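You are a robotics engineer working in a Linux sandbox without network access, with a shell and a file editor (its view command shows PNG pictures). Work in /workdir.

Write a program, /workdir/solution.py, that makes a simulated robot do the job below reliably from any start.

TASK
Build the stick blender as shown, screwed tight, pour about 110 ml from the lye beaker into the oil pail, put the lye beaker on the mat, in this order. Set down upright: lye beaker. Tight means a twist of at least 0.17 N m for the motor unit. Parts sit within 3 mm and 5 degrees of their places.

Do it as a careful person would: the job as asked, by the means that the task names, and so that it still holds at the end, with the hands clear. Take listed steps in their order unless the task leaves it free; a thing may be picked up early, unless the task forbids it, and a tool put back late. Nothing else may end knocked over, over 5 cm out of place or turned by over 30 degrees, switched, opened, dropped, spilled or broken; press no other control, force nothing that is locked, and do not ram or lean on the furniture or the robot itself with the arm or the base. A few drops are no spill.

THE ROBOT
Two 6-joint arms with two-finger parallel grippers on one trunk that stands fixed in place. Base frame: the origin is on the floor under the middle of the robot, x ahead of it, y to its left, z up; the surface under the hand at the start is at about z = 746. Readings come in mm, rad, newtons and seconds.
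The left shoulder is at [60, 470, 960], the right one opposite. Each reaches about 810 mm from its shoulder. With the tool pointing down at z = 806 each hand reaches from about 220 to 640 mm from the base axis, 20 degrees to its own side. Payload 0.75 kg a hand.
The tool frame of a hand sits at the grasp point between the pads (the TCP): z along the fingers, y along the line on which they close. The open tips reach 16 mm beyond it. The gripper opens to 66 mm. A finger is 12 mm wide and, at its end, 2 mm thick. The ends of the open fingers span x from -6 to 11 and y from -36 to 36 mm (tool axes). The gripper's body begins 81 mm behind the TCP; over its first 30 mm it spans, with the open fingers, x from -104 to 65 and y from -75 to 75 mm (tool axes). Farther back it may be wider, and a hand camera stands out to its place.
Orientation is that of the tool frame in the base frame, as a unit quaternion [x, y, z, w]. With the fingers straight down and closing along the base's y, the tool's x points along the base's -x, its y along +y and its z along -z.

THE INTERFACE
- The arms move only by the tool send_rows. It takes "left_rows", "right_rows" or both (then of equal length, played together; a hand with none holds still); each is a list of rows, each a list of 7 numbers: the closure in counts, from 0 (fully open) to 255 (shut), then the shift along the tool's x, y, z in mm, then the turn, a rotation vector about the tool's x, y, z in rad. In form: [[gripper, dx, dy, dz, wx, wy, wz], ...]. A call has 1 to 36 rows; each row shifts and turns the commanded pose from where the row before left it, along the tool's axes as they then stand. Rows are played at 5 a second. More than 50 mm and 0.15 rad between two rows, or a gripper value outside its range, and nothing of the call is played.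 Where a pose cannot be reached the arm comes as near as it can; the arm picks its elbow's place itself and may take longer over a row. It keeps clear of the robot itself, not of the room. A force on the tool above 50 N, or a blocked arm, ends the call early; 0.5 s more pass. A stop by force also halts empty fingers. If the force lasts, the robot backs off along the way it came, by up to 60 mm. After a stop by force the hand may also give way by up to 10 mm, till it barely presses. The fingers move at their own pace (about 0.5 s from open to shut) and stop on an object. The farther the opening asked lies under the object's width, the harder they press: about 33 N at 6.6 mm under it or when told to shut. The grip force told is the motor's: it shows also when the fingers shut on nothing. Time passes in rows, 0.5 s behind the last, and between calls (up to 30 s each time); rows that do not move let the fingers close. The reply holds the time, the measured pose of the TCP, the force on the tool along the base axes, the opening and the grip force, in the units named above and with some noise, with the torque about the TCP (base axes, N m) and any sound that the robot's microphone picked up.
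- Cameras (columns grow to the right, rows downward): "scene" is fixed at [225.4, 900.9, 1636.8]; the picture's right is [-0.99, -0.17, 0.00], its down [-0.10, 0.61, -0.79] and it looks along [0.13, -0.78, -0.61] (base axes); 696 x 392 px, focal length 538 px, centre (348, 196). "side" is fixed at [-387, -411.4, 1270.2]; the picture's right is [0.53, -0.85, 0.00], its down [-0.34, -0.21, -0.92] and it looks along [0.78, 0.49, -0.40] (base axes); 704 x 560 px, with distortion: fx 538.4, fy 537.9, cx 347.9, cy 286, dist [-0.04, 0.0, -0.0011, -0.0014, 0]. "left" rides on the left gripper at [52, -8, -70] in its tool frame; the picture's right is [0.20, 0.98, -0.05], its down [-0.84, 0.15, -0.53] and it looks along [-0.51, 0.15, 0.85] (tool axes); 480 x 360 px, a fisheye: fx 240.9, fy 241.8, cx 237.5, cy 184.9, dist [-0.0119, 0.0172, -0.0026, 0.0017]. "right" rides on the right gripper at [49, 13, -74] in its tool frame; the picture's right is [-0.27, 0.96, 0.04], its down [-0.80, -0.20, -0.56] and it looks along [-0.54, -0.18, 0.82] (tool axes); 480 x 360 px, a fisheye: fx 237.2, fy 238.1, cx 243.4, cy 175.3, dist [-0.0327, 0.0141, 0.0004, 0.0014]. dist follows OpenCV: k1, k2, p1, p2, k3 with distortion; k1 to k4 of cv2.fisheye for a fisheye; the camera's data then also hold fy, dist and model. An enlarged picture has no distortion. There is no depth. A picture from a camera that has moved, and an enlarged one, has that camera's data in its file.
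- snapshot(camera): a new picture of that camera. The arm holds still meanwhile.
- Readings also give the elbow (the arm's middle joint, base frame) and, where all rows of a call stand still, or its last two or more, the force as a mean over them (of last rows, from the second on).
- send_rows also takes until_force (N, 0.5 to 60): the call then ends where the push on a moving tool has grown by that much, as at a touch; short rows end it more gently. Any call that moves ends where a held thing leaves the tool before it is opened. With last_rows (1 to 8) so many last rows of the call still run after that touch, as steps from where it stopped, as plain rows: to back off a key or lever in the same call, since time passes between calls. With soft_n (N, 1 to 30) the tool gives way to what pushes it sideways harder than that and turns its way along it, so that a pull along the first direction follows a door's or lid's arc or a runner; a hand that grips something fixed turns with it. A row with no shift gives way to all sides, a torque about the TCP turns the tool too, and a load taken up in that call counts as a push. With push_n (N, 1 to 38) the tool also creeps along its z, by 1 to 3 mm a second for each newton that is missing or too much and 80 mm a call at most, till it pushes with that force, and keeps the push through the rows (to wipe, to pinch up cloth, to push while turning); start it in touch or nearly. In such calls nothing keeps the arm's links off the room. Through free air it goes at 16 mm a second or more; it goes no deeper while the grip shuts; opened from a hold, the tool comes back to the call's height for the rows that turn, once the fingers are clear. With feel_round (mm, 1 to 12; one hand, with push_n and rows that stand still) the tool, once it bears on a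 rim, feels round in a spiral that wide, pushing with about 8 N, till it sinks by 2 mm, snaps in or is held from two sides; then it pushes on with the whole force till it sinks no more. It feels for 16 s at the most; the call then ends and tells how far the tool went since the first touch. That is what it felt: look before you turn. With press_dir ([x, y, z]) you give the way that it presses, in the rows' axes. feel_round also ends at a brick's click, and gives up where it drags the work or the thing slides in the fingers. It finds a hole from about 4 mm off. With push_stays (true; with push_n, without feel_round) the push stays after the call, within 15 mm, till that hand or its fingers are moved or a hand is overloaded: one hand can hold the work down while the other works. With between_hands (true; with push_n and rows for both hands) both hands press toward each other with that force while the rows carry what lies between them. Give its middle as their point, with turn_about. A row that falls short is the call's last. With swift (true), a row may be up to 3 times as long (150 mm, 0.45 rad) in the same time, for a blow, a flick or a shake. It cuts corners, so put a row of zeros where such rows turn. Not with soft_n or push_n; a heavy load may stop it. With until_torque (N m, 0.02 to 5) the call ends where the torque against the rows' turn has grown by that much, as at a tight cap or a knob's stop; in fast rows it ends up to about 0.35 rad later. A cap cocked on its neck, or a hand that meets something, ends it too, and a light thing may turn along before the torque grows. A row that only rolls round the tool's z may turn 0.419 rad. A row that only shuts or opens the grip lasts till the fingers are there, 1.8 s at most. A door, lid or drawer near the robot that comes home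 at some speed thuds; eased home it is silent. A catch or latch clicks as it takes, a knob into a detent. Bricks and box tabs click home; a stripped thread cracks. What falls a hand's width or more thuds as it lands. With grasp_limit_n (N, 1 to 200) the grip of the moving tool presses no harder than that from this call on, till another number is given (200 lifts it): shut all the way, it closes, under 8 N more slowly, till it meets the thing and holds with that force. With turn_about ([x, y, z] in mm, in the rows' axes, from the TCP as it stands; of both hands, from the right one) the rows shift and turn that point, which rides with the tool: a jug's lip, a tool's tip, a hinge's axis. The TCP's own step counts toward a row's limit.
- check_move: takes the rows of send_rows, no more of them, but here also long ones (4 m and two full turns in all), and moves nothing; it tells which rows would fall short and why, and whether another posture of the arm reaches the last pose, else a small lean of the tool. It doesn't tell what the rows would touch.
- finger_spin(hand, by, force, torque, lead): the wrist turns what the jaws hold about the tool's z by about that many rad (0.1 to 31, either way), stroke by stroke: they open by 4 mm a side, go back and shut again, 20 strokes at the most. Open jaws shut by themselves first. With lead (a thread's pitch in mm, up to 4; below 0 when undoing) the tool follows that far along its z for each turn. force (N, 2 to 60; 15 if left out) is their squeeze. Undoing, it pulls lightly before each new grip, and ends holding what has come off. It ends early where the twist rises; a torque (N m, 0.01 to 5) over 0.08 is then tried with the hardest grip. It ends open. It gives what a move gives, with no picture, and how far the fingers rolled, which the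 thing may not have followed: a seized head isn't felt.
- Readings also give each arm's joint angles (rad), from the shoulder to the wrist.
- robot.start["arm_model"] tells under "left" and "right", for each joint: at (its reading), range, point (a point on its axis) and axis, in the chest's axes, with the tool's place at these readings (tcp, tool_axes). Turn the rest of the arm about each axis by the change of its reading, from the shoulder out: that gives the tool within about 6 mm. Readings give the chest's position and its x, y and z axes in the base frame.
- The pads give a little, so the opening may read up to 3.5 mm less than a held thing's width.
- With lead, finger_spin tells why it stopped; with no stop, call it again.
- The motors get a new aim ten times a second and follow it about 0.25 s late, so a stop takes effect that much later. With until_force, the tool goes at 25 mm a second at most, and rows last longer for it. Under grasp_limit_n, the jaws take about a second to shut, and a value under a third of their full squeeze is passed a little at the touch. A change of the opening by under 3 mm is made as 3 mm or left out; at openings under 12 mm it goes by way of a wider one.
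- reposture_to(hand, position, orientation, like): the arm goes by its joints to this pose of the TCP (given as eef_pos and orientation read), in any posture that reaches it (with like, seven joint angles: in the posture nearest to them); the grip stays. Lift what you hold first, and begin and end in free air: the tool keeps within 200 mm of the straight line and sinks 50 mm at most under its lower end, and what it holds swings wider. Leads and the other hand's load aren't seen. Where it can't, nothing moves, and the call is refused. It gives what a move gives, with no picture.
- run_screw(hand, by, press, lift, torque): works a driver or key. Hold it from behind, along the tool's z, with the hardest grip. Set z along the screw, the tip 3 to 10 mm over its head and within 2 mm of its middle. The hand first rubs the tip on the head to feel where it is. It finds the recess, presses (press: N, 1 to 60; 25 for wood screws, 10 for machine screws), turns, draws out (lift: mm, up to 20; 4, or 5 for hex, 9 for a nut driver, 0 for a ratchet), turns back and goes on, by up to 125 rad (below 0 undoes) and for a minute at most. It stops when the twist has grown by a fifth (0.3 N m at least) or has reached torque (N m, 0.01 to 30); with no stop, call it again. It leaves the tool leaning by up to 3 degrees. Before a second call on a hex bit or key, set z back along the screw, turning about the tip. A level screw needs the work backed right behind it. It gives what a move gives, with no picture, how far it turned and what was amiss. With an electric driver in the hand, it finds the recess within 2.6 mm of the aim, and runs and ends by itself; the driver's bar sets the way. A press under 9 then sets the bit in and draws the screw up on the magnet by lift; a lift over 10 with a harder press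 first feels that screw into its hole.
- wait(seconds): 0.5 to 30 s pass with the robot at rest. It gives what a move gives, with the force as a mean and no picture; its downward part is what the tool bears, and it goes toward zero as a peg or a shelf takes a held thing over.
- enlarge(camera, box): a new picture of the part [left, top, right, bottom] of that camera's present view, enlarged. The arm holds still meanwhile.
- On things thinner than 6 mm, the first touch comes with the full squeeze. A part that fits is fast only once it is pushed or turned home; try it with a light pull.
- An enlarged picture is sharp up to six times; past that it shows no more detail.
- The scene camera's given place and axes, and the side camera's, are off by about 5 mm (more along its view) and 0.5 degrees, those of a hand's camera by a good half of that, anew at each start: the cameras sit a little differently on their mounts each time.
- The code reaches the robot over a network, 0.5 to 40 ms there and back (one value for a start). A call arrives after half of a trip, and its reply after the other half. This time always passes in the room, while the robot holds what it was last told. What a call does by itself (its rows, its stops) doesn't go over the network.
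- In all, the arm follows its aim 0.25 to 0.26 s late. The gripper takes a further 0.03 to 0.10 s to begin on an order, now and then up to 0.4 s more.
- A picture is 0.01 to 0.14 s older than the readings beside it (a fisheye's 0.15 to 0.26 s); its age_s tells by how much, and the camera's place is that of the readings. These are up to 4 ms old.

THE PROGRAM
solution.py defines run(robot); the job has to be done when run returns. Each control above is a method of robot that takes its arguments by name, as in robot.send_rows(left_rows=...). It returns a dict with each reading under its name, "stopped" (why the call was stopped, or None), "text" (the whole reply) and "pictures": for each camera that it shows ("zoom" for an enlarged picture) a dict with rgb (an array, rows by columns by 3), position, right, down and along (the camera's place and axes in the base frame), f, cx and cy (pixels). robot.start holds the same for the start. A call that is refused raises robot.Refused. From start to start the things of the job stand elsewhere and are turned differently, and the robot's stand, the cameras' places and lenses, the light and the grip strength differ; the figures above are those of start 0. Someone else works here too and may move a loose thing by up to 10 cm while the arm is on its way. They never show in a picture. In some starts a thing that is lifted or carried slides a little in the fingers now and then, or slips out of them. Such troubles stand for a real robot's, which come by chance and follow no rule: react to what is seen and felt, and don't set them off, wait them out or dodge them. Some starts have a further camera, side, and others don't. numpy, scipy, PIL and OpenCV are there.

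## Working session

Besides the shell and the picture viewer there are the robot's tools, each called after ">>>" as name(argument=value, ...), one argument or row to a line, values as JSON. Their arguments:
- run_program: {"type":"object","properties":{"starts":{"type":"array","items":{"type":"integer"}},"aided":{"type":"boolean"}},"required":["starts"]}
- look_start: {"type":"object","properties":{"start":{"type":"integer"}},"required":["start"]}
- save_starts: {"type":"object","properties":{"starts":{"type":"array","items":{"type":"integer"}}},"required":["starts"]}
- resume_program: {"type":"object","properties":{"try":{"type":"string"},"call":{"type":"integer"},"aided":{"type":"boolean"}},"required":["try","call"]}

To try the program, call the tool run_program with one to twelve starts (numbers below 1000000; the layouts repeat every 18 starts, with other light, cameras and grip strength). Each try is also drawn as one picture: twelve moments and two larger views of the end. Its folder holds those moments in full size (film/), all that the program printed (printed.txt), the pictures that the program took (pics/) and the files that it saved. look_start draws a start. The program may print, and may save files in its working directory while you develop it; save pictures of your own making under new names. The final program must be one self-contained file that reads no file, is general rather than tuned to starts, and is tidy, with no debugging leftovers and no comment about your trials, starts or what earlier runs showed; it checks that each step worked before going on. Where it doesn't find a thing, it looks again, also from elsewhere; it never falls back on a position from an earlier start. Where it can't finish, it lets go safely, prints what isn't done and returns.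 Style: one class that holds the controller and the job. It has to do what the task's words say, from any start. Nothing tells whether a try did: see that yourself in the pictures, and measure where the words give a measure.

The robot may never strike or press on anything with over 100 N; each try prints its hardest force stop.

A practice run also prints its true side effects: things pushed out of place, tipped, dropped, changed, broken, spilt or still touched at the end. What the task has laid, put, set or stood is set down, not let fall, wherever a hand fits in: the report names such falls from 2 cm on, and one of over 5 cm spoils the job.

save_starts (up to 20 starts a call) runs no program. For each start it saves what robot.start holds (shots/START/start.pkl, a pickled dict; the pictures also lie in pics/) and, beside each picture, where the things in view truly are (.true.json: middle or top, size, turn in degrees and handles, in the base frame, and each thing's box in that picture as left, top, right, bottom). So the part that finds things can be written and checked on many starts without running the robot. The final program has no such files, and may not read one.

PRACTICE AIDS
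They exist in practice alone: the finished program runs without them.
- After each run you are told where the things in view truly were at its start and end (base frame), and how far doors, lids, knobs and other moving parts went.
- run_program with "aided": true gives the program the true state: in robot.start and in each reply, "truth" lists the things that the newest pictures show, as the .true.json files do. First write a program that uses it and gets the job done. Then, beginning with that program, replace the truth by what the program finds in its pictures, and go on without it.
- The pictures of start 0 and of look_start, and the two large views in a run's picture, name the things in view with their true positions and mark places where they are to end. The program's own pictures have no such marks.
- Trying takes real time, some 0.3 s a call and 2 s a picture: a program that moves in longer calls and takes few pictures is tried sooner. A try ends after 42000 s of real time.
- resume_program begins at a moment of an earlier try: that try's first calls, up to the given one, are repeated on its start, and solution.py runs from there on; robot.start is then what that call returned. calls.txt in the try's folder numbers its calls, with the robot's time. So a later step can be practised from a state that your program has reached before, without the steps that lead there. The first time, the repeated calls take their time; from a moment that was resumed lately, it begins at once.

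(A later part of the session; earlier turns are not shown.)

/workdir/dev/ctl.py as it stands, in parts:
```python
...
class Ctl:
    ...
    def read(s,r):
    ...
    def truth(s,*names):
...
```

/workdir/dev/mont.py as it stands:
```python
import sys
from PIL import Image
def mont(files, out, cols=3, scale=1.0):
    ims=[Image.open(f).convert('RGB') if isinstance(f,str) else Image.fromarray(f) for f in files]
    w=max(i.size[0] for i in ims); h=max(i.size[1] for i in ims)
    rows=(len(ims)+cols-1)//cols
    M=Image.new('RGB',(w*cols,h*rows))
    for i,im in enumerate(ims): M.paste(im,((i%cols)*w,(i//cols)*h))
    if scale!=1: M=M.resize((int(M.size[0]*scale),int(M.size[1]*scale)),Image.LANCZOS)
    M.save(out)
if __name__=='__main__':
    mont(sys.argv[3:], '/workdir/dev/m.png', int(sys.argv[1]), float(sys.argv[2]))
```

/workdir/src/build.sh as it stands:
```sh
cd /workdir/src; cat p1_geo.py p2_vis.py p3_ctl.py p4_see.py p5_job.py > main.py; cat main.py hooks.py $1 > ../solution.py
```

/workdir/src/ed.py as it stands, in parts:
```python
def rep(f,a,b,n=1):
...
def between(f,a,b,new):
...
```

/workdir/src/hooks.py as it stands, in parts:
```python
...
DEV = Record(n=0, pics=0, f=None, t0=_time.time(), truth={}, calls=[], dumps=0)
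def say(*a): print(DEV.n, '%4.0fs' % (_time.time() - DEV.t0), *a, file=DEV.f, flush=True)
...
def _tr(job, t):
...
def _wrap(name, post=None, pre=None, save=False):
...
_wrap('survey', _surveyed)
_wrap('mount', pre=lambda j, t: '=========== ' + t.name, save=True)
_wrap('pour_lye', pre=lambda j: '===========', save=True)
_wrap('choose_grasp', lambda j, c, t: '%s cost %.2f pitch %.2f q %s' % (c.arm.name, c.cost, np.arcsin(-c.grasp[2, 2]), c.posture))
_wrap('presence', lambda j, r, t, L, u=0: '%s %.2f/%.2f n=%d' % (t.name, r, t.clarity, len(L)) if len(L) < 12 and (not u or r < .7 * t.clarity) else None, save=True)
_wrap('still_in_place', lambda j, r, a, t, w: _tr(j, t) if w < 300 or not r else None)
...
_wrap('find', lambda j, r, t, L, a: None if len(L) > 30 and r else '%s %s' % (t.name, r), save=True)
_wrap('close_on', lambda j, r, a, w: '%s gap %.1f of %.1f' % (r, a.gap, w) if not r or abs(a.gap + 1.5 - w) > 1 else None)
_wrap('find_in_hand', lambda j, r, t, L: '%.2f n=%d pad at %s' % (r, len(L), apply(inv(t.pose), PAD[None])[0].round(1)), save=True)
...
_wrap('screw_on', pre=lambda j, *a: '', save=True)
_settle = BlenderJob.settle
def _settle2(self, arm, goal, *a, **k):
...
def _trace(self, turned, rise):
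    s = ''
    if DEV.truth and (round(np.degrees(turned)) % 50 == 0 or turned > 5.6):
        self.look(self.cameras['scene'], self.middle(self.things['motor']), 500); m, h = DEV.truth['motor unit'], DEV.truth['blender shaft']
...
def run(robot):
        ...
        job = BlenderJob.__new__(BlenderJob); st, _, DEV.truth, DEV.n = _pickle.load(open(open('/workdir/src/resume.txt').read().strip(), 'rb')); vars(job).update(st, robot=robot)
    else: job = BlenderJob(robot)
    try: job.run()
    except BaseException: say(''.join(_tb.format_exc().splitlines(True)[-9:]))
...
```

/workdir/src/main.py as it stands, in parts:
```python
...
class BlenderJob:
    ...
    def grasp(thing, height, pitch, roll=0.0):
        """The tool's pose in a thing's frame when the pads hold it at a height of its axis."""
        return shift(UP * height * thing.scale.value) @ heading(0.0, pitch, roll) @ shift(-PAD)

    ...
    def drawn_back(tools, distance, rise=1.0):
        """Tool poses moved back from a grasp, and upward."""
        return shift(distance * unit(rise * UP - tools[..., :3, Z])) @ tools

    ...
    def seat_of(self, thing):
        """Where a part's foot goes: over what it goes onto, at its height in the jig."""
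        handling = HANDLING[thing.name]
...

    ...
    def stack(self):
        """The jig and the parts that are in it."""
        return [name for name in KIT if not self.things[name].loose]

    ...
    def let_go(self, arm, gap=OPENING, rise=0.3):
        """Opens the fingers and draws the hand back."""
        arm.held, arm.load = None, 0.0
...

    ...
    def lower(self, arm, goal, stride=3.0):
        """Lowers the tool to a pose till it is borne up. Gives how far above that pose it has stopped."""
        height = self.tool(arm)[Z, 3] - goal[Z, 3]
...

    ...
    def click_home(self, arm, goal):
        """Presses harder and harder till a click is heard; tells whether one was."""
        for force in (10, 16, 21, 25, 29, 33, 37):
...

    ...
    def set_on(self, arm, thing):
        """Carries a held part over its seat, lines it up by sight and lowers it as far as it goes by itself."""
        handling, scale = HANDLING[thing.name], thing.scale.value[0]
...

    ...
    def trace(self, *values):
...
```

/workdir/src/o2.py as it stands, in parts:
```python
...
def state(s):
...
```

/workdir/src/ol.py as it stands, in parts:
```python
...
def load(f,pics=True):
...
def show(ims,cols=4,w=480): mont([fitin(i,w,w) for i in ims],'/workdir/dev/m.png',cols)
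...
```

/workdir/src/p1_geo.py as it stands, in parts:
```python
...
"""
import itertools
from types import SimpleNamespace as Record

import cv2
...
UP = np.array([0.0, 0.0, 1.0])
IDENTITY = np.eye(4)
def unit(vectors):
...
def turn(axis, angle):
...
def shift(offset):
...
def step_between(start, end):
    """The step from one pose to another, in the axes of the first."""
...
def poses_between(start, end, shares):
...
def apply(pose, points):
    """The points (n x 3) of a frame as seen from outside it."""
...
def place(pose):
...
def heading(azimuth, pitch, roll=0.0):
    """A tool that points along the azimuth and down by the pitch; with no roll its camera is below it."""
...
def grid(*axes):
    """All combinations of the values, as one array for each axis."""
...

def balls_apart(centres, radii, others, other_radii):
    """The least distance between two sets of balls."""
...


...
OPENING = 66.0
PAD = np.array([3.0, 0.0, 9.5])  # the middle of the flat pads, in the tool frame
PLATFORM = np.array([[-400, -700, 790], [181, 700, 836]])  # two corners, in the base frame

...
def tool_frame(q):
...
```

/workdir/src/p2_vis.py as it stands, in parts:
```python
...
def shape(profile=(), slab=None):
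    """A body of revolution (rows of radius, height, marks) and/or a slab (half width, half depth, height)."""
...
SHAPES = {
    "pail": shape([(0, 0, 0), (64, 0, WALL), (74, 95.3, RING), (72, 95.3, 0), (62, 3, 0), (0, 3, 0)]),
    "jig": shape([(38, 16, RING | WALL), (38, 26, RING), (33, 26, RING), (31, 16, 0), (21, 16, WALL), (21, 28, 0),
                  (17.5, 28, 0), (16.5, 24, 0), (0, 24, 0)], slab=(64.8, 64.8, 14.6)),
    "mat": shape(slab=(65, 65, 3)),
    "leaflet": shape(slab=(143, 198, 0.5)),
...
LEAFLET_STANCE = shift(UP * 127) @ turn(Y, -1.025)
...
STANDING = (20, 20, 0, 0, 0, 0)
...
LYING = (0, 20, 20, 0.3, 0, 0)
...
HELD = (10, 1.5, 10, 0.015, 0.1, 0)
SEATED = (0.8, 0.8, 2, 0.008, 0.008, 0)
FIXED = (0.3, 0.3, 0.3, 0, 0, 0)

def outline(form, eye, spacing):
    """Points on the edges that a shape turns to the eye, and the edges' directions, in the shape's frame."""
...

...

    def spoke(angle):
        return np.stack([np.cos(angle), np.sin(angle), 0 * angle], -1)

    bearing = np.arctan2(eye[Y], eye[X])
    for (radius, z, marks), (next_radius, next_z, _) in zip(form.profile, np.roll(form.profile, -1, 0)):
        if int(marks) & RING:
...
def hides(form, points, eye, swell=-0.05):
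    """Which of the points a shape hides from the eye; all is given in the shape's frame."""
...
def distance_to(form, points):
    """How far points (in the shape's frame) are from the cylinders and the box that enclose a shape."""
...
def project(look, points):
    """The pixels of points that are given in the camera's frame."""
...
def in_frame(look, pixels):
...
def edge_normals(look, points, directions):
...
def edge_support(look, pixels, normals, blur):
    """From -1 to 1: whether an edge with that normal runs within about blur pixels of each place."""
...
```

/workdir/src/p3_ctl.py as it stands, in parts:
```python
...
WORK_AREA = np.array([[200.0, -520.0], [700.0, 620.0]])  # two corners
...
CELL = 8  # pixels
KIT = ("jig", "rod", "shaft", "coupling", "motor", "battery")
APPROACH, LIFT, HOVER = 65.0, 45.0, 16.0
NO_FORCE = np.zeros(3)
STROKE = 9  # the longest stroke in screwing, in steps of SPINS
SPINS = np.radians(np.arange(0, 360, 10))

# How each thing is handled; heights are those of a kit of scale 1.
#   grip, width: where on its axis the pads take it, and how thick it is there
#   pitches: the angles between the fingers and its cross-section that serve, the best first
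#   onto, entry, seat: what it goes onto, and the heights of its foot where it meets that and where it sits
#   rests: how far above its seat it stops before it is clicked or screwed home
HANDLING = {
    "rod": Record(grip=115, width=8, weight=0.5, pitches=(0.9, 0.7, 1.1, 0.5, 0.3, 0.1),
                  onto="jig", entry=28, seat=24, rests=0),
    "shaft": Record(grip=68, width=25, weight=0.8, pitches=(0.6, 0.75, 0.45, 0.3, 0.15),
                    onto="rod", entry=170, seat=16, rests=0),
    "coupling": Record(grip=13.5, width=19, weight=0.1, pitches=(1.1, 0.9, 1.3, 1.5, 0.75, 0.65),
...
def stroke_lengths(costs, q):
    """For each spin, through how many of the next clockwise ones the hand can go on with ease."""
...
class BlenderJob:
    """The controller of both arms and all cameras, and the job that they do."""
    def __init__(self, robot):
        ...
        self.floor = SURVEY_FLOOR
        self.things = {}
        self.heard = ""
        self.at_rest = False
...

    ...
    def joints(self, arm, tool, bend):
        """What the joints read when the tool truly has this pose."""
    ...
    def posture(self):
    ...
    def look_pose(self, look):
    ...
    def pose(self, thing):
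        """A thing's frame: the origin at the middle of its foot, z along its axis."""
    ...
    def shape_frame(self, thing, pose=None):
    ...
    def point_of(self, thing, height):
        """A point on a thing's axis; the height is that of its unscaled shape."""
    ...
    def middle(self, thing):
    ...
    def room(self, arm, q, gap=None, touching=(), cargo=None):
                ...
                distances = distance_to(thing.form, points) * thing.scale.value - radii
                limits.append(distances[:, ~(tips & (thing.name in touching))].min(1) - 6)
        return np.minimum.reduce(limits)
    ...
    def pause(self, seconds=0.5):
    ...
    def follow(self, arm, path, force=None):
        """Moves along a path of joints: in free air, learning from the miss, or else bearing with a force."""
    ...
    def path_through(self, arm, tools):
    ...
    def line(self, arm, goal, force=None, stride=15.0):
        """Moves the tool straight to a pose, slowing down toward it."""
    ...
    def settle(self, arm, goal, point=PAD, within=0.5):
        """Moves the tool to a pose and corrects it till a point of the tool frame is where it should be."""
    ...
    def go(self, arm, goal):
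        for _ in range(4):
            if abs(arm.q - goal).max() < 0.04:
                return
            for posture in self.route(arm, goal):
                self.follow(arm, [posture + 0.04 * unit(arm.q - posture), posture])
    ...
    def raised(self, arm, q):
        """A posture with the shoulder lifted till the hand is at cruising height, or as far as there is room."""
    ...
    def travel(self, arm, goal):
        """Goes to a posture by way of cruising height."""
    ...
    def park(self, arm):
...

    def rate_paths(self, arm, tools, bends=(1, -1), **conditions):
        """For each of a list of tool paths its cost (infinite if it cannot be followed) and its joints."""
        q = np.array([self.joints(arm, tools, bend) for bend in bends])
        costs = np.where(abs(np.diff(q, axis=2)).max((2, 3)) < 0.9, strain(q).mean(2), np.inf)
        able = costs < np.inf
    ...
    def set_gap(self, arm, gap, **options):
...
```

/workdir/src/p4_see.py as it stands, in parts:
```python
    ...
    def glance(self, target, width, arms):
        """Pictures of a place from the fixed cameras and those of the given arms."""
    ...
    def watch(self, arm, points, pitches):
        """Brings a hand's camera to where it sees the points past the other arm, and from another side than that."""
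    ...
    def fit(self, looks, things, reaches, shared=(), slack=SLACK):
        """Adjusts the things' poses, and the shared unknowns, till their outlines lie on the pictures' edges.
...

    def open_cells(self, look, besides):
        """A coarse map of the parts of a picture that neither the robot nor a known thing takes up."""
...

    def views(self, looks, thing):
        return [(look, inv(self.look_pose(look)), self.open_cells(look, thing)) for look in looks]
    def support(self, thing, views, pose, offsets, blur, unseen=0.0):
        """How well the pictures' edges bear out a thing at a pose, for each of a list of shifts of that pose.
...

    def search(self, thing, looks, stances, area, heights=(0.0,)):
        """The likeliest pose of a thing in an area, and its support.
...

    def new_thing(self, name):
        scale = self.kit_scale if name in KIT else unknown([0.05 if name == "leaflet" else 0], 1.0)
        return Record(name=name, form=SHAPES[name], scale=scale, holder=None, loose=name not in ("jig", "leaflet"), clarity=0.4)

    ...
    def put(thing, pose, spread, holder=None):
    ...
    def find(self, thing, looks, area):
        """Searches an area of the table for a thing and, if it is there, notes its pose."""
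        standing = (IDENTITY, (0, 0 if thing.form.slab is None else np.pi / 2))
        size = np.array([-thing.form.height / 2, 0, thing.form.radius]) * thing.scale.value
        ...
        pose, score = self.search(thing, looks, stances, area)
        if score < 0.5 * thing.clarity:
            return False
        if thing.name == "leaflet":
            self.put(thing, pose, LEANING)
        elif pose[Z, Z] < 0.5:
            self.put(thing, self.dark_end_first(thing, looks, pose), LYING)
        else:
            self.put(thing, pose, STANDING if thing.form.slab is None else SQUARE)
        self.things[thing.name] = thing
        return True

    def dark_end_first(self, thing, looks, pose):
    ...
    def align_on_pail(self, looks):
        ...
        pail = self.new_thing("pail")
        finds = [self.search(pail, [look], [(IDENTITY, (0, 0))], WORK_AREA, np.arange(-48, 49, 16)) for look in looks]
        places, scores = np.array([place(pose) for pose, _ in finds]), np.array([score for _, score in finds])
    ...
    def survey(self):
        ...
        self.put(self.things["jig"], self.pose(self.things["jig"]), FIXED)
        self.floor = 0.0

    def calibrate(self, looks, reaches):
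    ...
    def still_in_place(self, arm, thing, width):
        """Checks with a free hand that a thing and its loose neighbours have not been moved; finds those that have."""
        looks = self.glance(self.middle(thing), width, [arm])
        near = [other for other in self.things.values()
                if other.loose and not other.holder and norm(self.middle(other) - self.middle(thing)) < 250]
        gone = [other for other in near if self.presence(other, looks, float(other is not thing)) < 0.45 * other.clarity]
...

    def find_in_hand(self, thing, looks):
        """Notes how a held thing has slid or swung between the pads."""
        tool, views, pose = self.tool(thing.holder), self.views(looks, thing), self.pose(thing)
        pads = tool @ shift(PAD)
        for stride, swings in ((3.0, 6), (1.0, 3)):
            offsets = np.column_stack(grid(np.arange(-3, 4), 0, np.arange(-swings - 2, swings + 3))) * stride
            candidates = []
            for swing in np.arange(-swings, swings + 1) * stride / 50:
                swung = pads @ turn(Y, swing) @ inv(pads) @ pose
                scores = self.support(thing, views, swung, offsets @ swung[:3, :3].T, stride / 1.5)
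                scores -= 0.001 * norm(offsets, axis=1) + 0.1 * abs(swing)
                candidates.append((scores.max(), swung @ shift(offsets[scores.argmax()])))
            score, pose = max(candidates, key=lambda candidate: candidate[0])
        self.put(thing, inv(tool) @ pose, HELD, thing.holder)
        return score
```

View /workdir/dev/m.png

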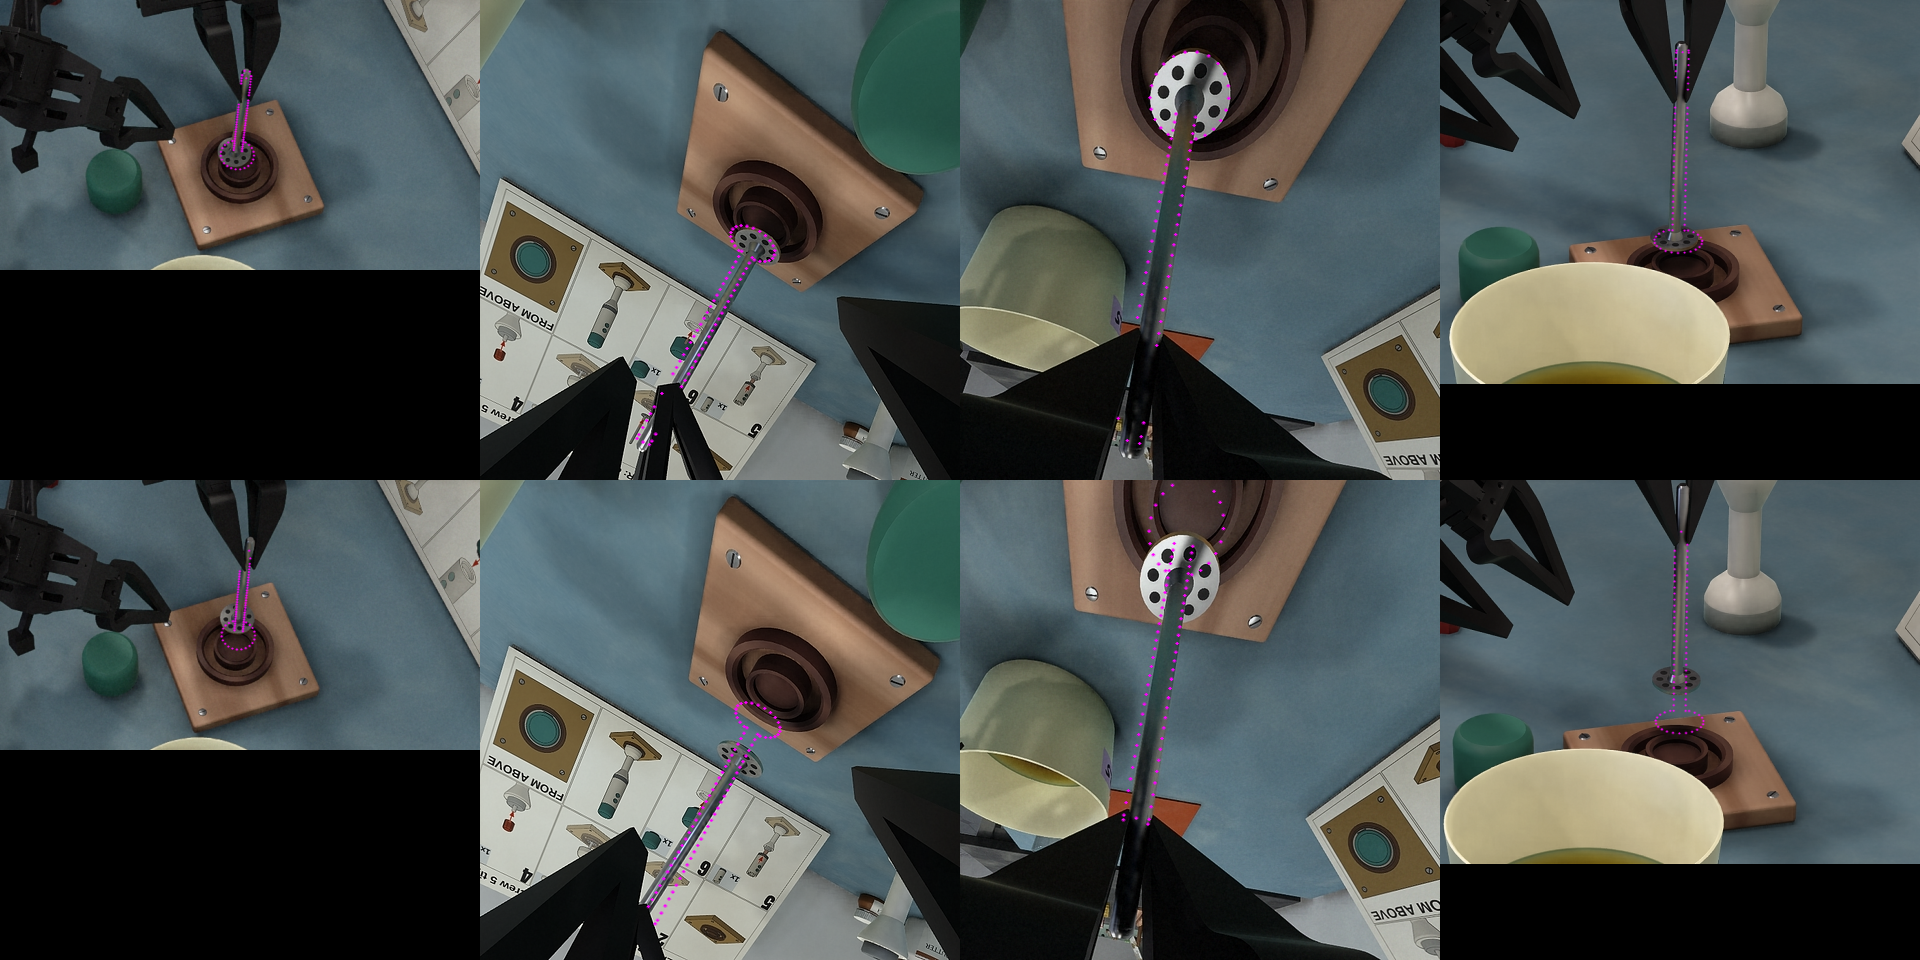

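```bash
cd /workdir/src && cat o1.py o2.py fake.py; ls /tmp/s*.pkl | wc -l; cat > t.py <<'E'
from ol import *
for s in range(18,33):
    st=pickle.load(open(f'/tmp/s{s}.pkl','rb'))
    j=BlenderJob.__new__(BlenderJob); vars(j).update(st if isinstance(st,dict) else st[0])
    print(s,' '.join('%s(%d,%d)'%(n[:3],*j.middle(j.things[n])[:2]) for n in ('beaker','pail','mat','jig','rod','shaft','coupling','motor','battery','leaflet')))
E
python t.py
```

```text
from ol import *
def cmp(j,T):
    N=[n for n in NAMES if n in j.things and NAMES[n] in T]
    A=np.array([j.middle(j.things[n])[:2] for n in N]); B=np.array([T[NAMES[n]].get('centre',T[NAMES[n]].get('top'))[:2] for n in N])
    a=A@[1,1j]; b=B@[1,1j]; ok=abs(a-b)<25; k=np.polyfit(a[ok],b[ok],1); e=abs(np.polyval(k,a)-b)
    s=sum(T[NAMES[n]]['size'][2] for n in('rod','shaft','motor'))/411
    return 'scale err %.4f rot %.2f dz %.1f ds %.4f'%(abs(k[0])-1,np.degrees(np.angle(k[0])),j.table.value[0]-T['oil pail']['foot_top_z'][0],j.kit_scale.value[0]-s)+' err '+' '.join('%.1f'%x for x in e)
if __name__=='__main__':
  for s in map(int,sys.argv[1:]):
    j,_,T=survey_of(s); t0=time.time(); L=j.looks; o=['pail %.2f'%j.align_on_pail(L)]
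    for n in ('jig','mat','leaflet','shaft','motor','battery','rod','beaker','coupling'):
        t=j.new_thing(n); sc=j.find(t,L,LEAFLET_AREA if n=='leaflet' else WORK_AREA)
        if n=='leaflet': j.fit(L,[t],[8,6,4,3,2],[t.scale])
        if n in('jig','shaft','motor'): j.fit(L,[t for t in j.things.values() if t.name!='leaflet'],[4,3,2,1.5],j.calibration())
        o.append('%s %.2f'%(n[:3],sc))
    TT=[t for t in j.things.values() if t.name!='leaflet']; f=j.fit(L,TT,[2,1.5,1,1,.7,.7],j.calibration())
    print(s,'%.0fs'%(time.time()-t0),*o,f,'\n   ',cmp(j,T),place(j.pose(j.things['jig']))[:2].round(),'leaf',place(j.pose(j.things['leaflet'])).round(),j.things['leaflet'].scale.value,flush=True)
    for l in L: del l.colours,l.fields
    pickle.dump((vars(j),(),T,0),open(f'/tmp/s{s}.pkl','wb'))
from ol import *
def state(s):
    j,_,T=load(f'/tmp/s{s}.pkl',False); j.floor=0
    for a in j.arms.values(): a.sweep=[]
    for t in j.things.values(): t.loose=t.name not in('jig','leaflet'); t.form=SHAPES[t.name]
    return j
if __name__=='__main__':
  for s in range(18,33):
    j=state(s); o=[]; t0=time.time()
    for n in KIT[1:]:
        t=j.things[n]
        for flip in ((0,1) if n=='motor' else (0,)):
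            if flip: j.put(t,j.pose(t)@shift(UP*125*t.scale.value)@turn(X,np.pi),LYING)
            try:
                c=j.choose_grasp(t); cs,q=j.rate_seatings(c.arm,t,c.grasp)
                o.append('%s %s %.1f p%.2f%s'%(n[:3],c.arm.name[0],c.cost,np.arcsin(-c.grasp[2,2]),'R' if c.grasp[1,1]<0 else '')+(' st%d'%stroke_lengths(cs-.15*0,q[:,2]).max() if n=='motor' else ''))
            except RuntimeError as e: o.append(n[:3]+' NONE')
        j.note_seated(t)
    print(s,' | '.join(o),'%.0fs'%(time.time()-t0))
import pickle, time, numpy as np
from main import *
class Fake:
    """kinematic stand-in for the robot"""
    Refused=KeyError
    def __init__(s,n):
        s.start=pickle.load(open(f'/workdir/shots/{n}/start.pkl','rb')); s.q={h:read_joints(s.start,h) for h in SHOULDERS}; s.n=0; s.pics=0; s.gap={h:66 for h in SHOULDERS}
    def reply(s):
        r=dict(text='',stopped=None); s.n+=1
        for h,q in s.q.items():
            m=-np.sign(SHOULDERS[h][1]); r.update({h+'_joint angles':np.insert(q*[m,1,1,m,1,m],2,0),h+'_eef_pos':place(tool_frame(q))+SHOULDERS[h],h+'_finger_gap':s.gap[h],h+'_ft_torque':[0,0,0]})
        return r
    def wait(s,seconds): return s.reply()
    def send_rows(s,**kw):
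        for h in s.q:
            for row in kw.get(h+'_rows',[]):
                assert norm(row[1:4])<50 and norm(row[4:])<.15
                T=tool_frame(s.q[h])@step_pose(np.array(row[1:])); s.q[h]=min((joints_for(T,b) for b in(1,-1)),key=lambda q:abs(q-s.q[h]).sum())
        return s.reply()
    def enlarge(s,camera,box):
        s.pics+=1; p=dict(s.start['pictures'][camera]); p['rgb']=p['rgb'][:64,:64]; return dict(text='',stopped=None,pictures=dict(zoom=p))
if __name__=='__main__':
    for n in (0,4,11):
        t=time.time(); r=Fake(n); j=BlenderJob(r); L=j.tour(); print(n,r.n,r.pics,time.time()-t)
    np.set_printoptions(precision=2,suppress=True)
    for h in SHOULDERS:
        Q,c=np.unique([l.posture[h].q for l in L if l.camera.name==h],axis=0,return_counts=True); print(np.c_[Q,c,place(j.tool(j.arms[h],Q)).round()])
15
18 bea(307,-175) pai(491,-127) mat(438,-327) jig(500,16) rod(422,269) sha(327,5) cou(306,-65) mot(559,165) bat(612,255) lea(779,-146)
19 bea(414,-333) pai(393,-199) mat(527,-362) jig(472,-16) rod(368,164) sha(556,208) cou(345,221) mot(295,419) bat(359,-7) lea(755,-19)
20 bea(227,-92) pai(417,-190) mat(444,-345) jig(397,1) rod(249,28) sha(504,215) cou(538,-7) mot(311,204) bat(433,123) lea(652,17)
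21 bea(344,-173) pai(482,-118) mat(519,-258) jig(440,83) rod(268,382) sha(262,10) cou(422,391) mot(452,273) bat(299,90) lea(717,91)
22 bea(492,-224) pai(322,-84) mat(432,-354) jig(463,-6) rod(358,219) sha(363,114) cou(571,-101) mot(548,410) bat(475,137) lea(725,-143)
23 bea(381,-346) pai(524,-46) mat(544,-260) jig(442,73) rod(550,161) sha(381,416) cou(290,56) mot(355,177) bat(439,295) lea(738,81)
24 bea(526,-149) pai(352,-189) mat(463,-357) jig(424,-9) rod(225,96) sha(304,184) cou(526,-23) mot(385,322) bat(257,329) lea(673,35)
25 bea(342,-201) pai(275,0) mat(431,-372) jig(424,-23) rod(285,262) sha(498,360) cou(389,89) mot(474,95) bat(406,251) lea(655,-46)
26 bea(372,-145) pai(452,35) mat(521,-144) jig(434,194) rod(270,174) sha(222,299) cou(345,517) mot(321,320) bat(478,336) lea(663,152)
27 bea(372,-378) pai(385,-208) mat(477,-410) jig(478,-60) rod(338,191) sha(625,302) cou(517,52) mot(401,77) bat(348,-31) lea(726,-27)
28 bea(300,-98) pai(479,-97) mat(432,-310) jig(436,39) rod(535,21) sha(347,346) cou(296,69) mot(444,463) bat(434,188) lea(715,-13)
29 bea(374,-131) pai(600,-35) mat(568,-207) jig(509,138) rod(507,418) sha(494,277) cou(298,259) mot(402,218) bat(644,477) lea(759,209)
30 bea(605,-106) pai(387,-93) mat(563,-319) jig(500,24) rod(452,211) sha(363,121) cou(306,41) mot(369,300) bat(531,171) lea(744,28)
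31 bea(282,-333) pai(376,-131) mat(422,-318) jig(432,31) rod(543,285) sha(451,256) cou(343,20) mot(562,-11) bat(273,47) lea(711,33)
32 bea(347,-38) pai(548,77) mat(561,-89) jig(452,242) rod(263,453) sha(398,525) cou(324,480) mot(290,326) bat(403,415) lea(700,314)
```

```bash
cd /workdir/src && cat > o3.py <<'E'
from o2 import *
import copy
def trial(s,k):
    j=state(s); rng=np.random.default_rng(s*100+k); slots=[j.middle(j.things[n])*[1,1,0] for n in KIT[1:]]; slots=np.roll(slots,k,0)
    for n,p in zip(KIT[1:],slots):
        t=j.things[n]
        if n=='motor':
            j.put(t,shift(p)@turn(Z,rng.uniform(0,6.28))@shift(np.array([-62.5,0,27])*t.scale.value)@turn(Y,np.pi/2),LYING)
        else: j.put(t,shift(p),STANDING)
    return j
def apart(j):
    d=99
    for n in KIT[1:]:
        t=j.things[n]; P=apply(j.shape_frame(t),np.outer(np.linspace(15,110,5) if n=='motor' else [5],UP))
        for o in j.things.values():
            if o is not t: d=min(d,distance_to(o.form,apply(inv(j.shape_frame(o)),P*[1,1,.2])).min()*o.scale.value[0]-t.form.radius*t.scale.value[0])
    return d
if __name__=='__main__':
  for s in range(int(sys.argv[1]),33,2):
    o=['min gap %.0f'%apart(state(s))]
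    for k in range(5):
        j=trial(s,k); d=apart(j); w=0
        for n in KIT[1:]:
            t=j.things[n]
            try: c=j.choose_grasp(t).cost
            except RuntimeError: c=-1
            if c<0 or c>4: o.append('[k%d gap %.0f %s %s c%.0f]'%(k,d,n[:3],j.middle(t)[:2].round(),c))
            j.note_seated(t)
    print(s,*o,flush=True)
E
python o3.py 18 > /tmp/a & python o3.py 19 > /tmp/b; wait; cat /tmp/a /tmp/b
python - <<'E'
import pickle,glob
for s in range(0,18):
    o=[]
    for k in (s,s+18,s+36):
        f=glob.glob(f'/workdir/shots/{k}/pics/*scene.true.json')
        if f: o.append(k)
    print(o,end=' ')
E
```

```text
18 min gap 22 [k2 gap 18 mot [327.   6.] c-1]
20 min gap 28
22 min gap 34
24 min gap 24 [k0 gap 24 cou [527. -23.] c-1] [k1 gap -33 mot [527. -23.] c-1] [k3 gap 18 mot [225.  96.] c-1]
26 min gap 14
28 min gap 24 [k2 gap 30 cou [536.  22.] c-1] [k3 gap -3 mot [536.  22.] c-1]
30 min gap 47
32 min gap 36
19 min gap 27
21 min gap 32
23 min gap 23
25 min gap 4
27 min gap 44
29 min gap 4
31 min gap 16 [k0 gap -1 mot [562. -11.] c-1]
[0, 18] [1, 19] [2] [3] [4] [5] [6] [7] [8] [9] [10] [11] [12] [13] [14] [15] [16] [17] 
```

```bash
cd /workdir/src && cat > t.py <<'E'
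from o3 import *
for s,k,n in ((18,2,'motor'),(24,0,'coupling'),(24,3,'motor'),(28,2,'coupling'),(31,-1,'motor'),(31,-2,'motor')):
  for built in (1,0):
    j=trial(s,k) if k>=0 else state(s); t=j.things[n]
    if k==-2: j.put(t,j.pose(t)@shift(UP*125*t.scale.value)@turn(X,np.pi),LYING)
    if built:
        for m in KIT[1:KIT.index(n)]: j.note_seated(j.things[m])
    o=[]
    for a in j.arms.values():
      for roll in (0,np.pi):
        r=[]
        for p in (np.arange(-.9,1.21,.15) if n=='motor' else np.arange(.45,1.6,.1)):
            c=j.rate_picks(a,t,j.grasp(t,HANDLING[n].grip,p,roll))[0].min()
            if c<99: r.append('%.2f%s'%(p,'' if j.rate_seatings(a,t,j.grasp(t,HANDLING[n].grip,p,roll))[0].min()<99 else 'x'))
        if r: o.append(a.name[0]+'R'*(roll>0)+':'+','.join(r))
    print(s,k,n,'built' if built else 'empty',*o)
E
python t.py; rm -f ../dev/m.png; python - <<'E'
import sys; sys.path.insert(0,'/workdir/src')
from ol import *
show([np.array(Image.open(sorted(glob.glob(f'/workdir/runs/02[56]_start{s}/pics/*scene.png'))[0]).convert('RGB'))[60:330,120:520] for s in (24,31)],2,700)
E
```

```text
18 2 motor built
18 2 motor empty
24 0 coupling built
24 0 coupling empty l:0.95,1.05 lR:0.95,1.05 r:0.95,1.05,1.15,1.25 rR:0.95,1.05,1.15,1.25
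24 3 motor built l:-0.45,-0.30 lR:-0.60x,-0.45,-0.30 r:-0.45 rR:-0.75x,-0.60x,-0.45
24 3 motor empty l:-0.45x,-0.30x lR:-0.75x,-0.60x,-0.45x,-0.30x r:-0.45x rR:-0.75x,-0.60x,-0.45x
28 2 coupling built
28 2 coupling empty l:0.95,1.05,1.15,1.25 lR:1.25
31 -1 motor built r:-0.75x,-0.60x,-0.45 rR:-0.75x,-0.60x,-0.45
31 -1 motor empty r:-0.75x,-0.60x,-0.45x rR:-0.75x,-0.60x,-0.45x
31 -2 motor built r:0.30,0.45,0.60,0.75,0.90 rR:0.30,0.45,0.60,0.75,0.90,1.05
31 -2 motor empty r:0.30x,0.45x,0.60x,0.75x,0.90x rR:0.30x,0.45x,0.60x,0.75x,0.90x,1.05x
```

View /workdir/dev/m.png

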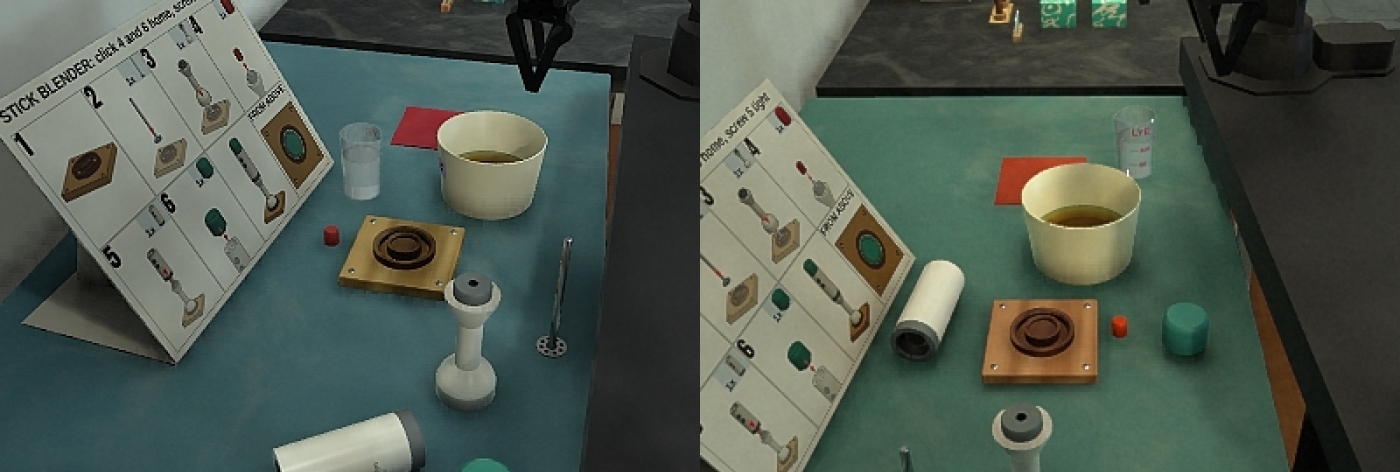

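```bash
cd /workdir/src && cp -r /workdir/src /workdir/src_027 && cat > e.py <<'E'
from ed import *
# ---------------- p1
rep('p1_geo.py','import itertools\n','import itertools\nfrom functools import partial\n')
rep('p1_geo.py','def balls_apart(','''def spoke(angle):
    return np.stack([np.cos(angle), np.sin(angle), 0 * angle], -1)


def balls_apart(''')
# ---------------- p2
rep('p2_vis.py','''    def spoke(angle):
        return np.stack([np.cos(angle), np.sin(angle), 0 * angle], -1)

''','')
rep('p2_vis.py','''def outline(form''','''def lying_stance(form, scale):
    """The pose of a body of revolution that lies on its side, with its middle over the origin."""
    radii, upper = form.profile[:, 0], form.profile[:, 1] > form.height / 2
    foot, top = radii[~upper].max(), radii[upper].max()
    tipped = turn(Y, np.pi / 2 + (foot - top) / form.height)
    return shift(UP * scale * (foot + top) / 2) @ tipped @ shift(-UP * scale * form.height / 2)


def pail_bore(level):
    return 61.7 + 0.108 * level


def pail_volume(low, high):
    """The ml between two levels in the pail."""
    return np.pi * pail_bore((low + high) / 2) ** 2 * (high - low) / 1000


def beaker_volume(tilt):
    """The ml that the beaker keeps when it is tilted that far."""
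    depth = np.arange(0.5, 94)
    bore = 27 - 0.0284 * depth
    chord = np.clip((27 - depth / np.tan(tilt)[..., None]) / bore, -1, 1)
    return (bore ** 2 * (np.arccos(chord) - chord * np.sqrt(1 - chord ** 2))).sum(-1) / 1000


def outline(form''')
# ---------------- p3
rep('p3_ctl.py','APPROACH, LIFT, HOVER = 65.0, 45.0, 16.0\n','''APPROACH, LIFT, HOVER = 65.0, 45.0, 16.0
MARGINS = (6.0, 1.0, -3.0)  # between the arms and the things: as a rule, and where there is no other way
TIGHT = 0.22  # N m, with something to spare
SCREW_PRESS = 24.0  # keeps the shaft from turning along in the jig
DOSE = 110.0  # ml
CARRY_HEIGHT = 116.0  # of the beaker's foot: above the pail
LIP_INSET, RIM_GAP = 33.0, 19.0  # how far the beaker's lip is inside the pail's rim, and its wall from that rim
TILTS = np.radians(np.arange(1, 91))
''')
rep('p3_ctl.py','''        self.things = {}
''','''        self.margin = MARGINS[0]
        self.things = {}
        self.first_level = None
        self.lye_poured = False
''')
rep('p3_ctl.py','.min(1) - 6)','.min(1) - self.margin)')
rep('p3_ctl.py','''            if abs(arm.q - goal).max() < 0.04:
                return
''','''            miss = step_between(tool_frame(arm.q), tool_frame(goal))
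            if norm(miss[:3]) < 18 and norm(miss[3:]) < 0.07 and abs(arm.q - goal).max() < 0.2:
                return
            arm.bias = np.clip(arm.bias, -0.01, 0.01)
''')
between('p3_ctl.py','    def rate_paths(','        costs = np.where(abs(np.diff','''    def rate_paths(self, arm, tools, start=None, **conditions):
        """For each of a list of tool paths its cost (infinite if it cannot be followed) and its joints.

        With a start posture, each path is led by a straight line from there.
        """
        if start is not None:
            lead_in = [poses_between(self.tool(arm, start), path[0], np.arange(8) / 8) for path in tools]
            tools = np.concatenate([lead_in, tools], 1)
        bends = conditions.pop("bends", (1, -1) if start is None else np.sign(start[4:5]))
        q = np.array([self.joints(arm, tools, bend) for bend in bends])
''')
# ---------------- p4
between('p4_see.py','    def open_cells(','    def views(','''    def open_cells(self, look, thing):
        """A coarse map of the parts of a picture where neither the robot nor a known thing would hide a thing."""
        camera = self.look_pose(look)
        rows, columns = (np.arange(CELL / 2, extent + CELL, CELL) for extent in look.size[::-1])
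        pixels = np.column_stack(grid(rows, columns)[::-1])
        rays = unit(np.column_stack([(pixels - look.centre) / look.focal, np.ones(len(pixels))])) @ camera[:3, :3].T
        if thing.holder or thing.seated:
            depths = norm(self.middle(thing) - place(camera))
        else:
            depths = camera[Z, 3] / np.maximum(-rays[:, Z:], 0.05)
        hidden = self.hidden(place(camera) + rays * depths, place(camera), look.posture, thing)
        return ~hidden.reshape(len(rows), len(columns))

''')
rep('p4_see.py','holder=None, loose=name not in ("jig", "leaflet"), clarity=0.4)','holder=None, seated=False, fast=False, clarity=0.4)')
between('p4_see.py','        standing = (IDENTITY','        if score < 0.5 * thing.clarity','''        if thing.name == "leaflet":
            stance, yaws = LEAFLET_STANCE, (-0.5, 0.5)
        else:
            stance, yaws = IDENTITY, (0, 0 if thing.form.slab is None else np.pi / 2)
        finds = [self.search(thing, looks, stance, yaws, area)]
        if thing.name == "motor" or thing.name in PARTS and finds[0][1] < 0.7 * thing.clarity:
            finds.append(self.search(thing, looks, lying_stance(thing.form, thing.scale.value), (0, 2 * np.pi), area))
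        pose, score = max(finds, key=lambda find: find[1])
''')
rep('p4_see.py','self.put(thing, self.dark_end_first(thing, looks, pose), LYING)','self.put(thing, self.dark_end_first(thing, looks, pose) if thing.name == "motor" else pose, LYING)')
between('p4_see.py','    def search(','    def new_thing(','''    def search(self, thing, looks, stance, yaws, area, heights=(0.0,)):
        """The likeliest pose of a thing in an area, and its support.

        The stance is its pose at the origin, and yaws is the range of turns about the vertical that look different.
        """
        views = self.views(looks, thing)
        extent = max(thing.form.radius, thing.form.height / 2)
        stride = 4 + extent / 9

        def best_near(spot, yaw, tile, views):
            scores = self.support(thing, views, shift(spot) @ turn(Z, yaw) @ stance, tile, stride / 2)
            return scores.max(), spot + tile[scores.argmax()], yaw

        tile = np.column_stack(grid(*[(np.arange(12) - 5.5) * stride] * 2, heights))
        tiles = [np.mean(ends) + 12 * stride * (np.arange(count) - (count - 1) / 2)
                 for ends, count in zip(area.T, np.ceil(np.ptp(area, axis=0) / (12 * stride)))]
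        some_views = [views[i] for i in self.random.permutation(len(views))[:28]]
        candidates = [best_near([x, y, 0], yaw, tile, some_views)
                      for yaw, x, y in zip(*grid(np.arange(yaws[0], yaws[1] + 1e-3, 2 * stride / extent), *tiles))]
        for keep in (8, 4):
            stride /= 2.5
            ticks = np.arange(-4, 5) * stride
            tile = np.column_stack(grid(ticks, ticks, ticks[2:-2] * 1.5 if len(heights) > 1 else 0))
            turns = ticks[3:-3] * 1.7 / extent if yaws[1] > yaws[0] else [0]
            best = sorted(candidates, key=lambda candidate: -candidate[0])[:keep]
            candidates = [max((best_near(spot, yaw + more, tile, views) for more in turns), key=lambda candidate: candidate[0])
                          for _, spot, yaw in best]
        score, spot, yaw = max(candidates, key=lambda candidate: candidate[0])
        return shift(spot) @ turn(Z, yaw) @ stance, score

''')
rep('p4_see.py','self.search(pail, [look], [(IDENTITY, (0, 0))], WORK_AREA','self.search(pail, [look], IDENTITY, (0, 0), WORK_AREA')
rep('p4_see.py','''        self.floor = 0.0
''','''        self.things["jig"].seated = self.things["leaflet"].seated = True
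        self.floor = 0.0
''')
rep('p4_see.py','if other.loose and not other.holder and','if not other.seated and not other.holder and')
i=open('p4_see.py').read(); i=i[:i.index('    def find_in_hand(')]+'''    def find_in_hand(self, thing, looks):
        """Notes how a held thing has slid or swung between the pads, and gives its support."""
        tool, views, pose = self.tool(thing.holder), self.views(looks, thing), self.pose(thing)
        pads = tool @ shift(PAD)

        def best_near(swing, slide, tile, blur):
            swung = pads @ turn(Y, swing) @ inv(pads) @ pose
            scores = self.support(thing, views, swung, (slide + tile) @ swung[:3, :3].T, blur)
            scores -= 0.002 * norm(slide + tile, axis=1) + 0.15 * abs(swing)
            return scores.max(), swing, slide + tile[scores.argmax()]

        coarse = np.column_stack(grid(np.arange(-10, 11, 2), 0, np.arange(-24, 25, 2)))
        candidates = [best_near(swing, 0, coarse, 1.3) for swing in np.arange(-10, 11) * 0.035]
        candidates = sorted(candidates, key=lambda candidate: -candidate[0])[:3] + [(0, 0, 0)]
        fine = np.column_stack(grid(np.arange(-3, 4), np.arange(-2, 3), np.arange(-3, 4))) * 0.8
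        score, swing, slide = max((best_near(swing + more, slide, fine, 0.6) for _, swing, slide in candidates
                                   for more in np.arange(-2, 3) * 0.012), key=lambda candidate: candidate[0])
        self.put(thing, inv(tool) @ pads @ turn(Y, swing) @ inv(pads) @ pose @ shift(slide), HELD, thing.holder)
        return score

    def measure_held(self, thing, below):
        """Looks at a held thing and at the things below it from all sides, and fits them."""
        size = thing.form.height * thing.scale.value[0]
        looks = self.glance(self.middle(thing) - UP * 30, size + 100, self.arms.values())
        if not self.grips(thing.holder, thing):
            raise RuntimeError(f"the {thing.name} has left the hand")
        self.find_in_hand(thing, looks)
        self.fit(looks, [thing] + [self.things[name] for name in below], [2, 1.5, 1, 0.7, 0.5, 0.5])

    def level_in_pail(self):
        """The height at which the liquid meets the pail's wall."""
        pail = self.things["pail"]
        looks = self.glance(self.middle(pail), 200, self.arms.values())
        self.fit(looks, [pail], [2, 1.5, 1, 0.7])
        levels = np.arange(15, 75, 0.1)
        heights, angles = grid(levels, SPINS)
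        points = apply(self.pose(pail), pail_bore(heights)[:, None] * spoke(angles) + np.outer(heights, UP))
        total, weight = np.zeros((2, len(levels)))
        for look in looks:
            camera = self.look_pose(look)
            seen = apply(inv(camera), points)
            pixels, normals = project(look, seen), edge_normals(look, seen, spoke(angles + np.pi / 2) @ camera[:3, :3])
            shown = in_frame(look, pixels) & ~self.hidden(points, place(camera), look.posture, pail)
            shown &= ~hides(pail.form, points - place(self.pose(pail)), place(camera) - place(self.pose(pail)))
            total += (edge_support(look, pixels, normals, 0.5) * shown).reshape(len(levels), -1).sum(1)
            weight += shown.reshape(len(levels), -1).sum(1)
        return levels[np.convolve(total / (weight + 10), np.hanning(19), "same").argmax()]

'''
open('p4_see.py','w').write(i)
rep('p3_ctl.py','''KIT = ("jig", "rod", "shaft", "coupling", "motor", "battery")''','''PARTS = ("rod", "shaft", "coupling", "motor", "battery")  # in the leaflet's order
KIT = ("jig", *PARTS)''')
E
cat ed.py; python e.py && cat > p5_job.py <<'E'
    # ---------------------------------------------------------------------- taking and setting down

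    @staticmethod
    def grasp(thing, height, pitch, roll=0.0):
        """The tool's pose in a thing's frame when the pads hold it at a height of its axis."""
        return shift(UP * height * thing.scale.value) @ heading(0.0, pitch, roll) @ shift(-PAD)

    def present_grasp(self, thing):
        return inv(self.pose(thing)) @ self.tool(thing.holder)

    @staticmethod
    def drawn_back(tools, distance, rise=1.0):
        """Tool poses moved back from a grasp, and upward."""
        return shift(distance * unit(rise * UP - tools[..., :3, Z])) @ tools

    @staticmethod
    def open_gap(thing):
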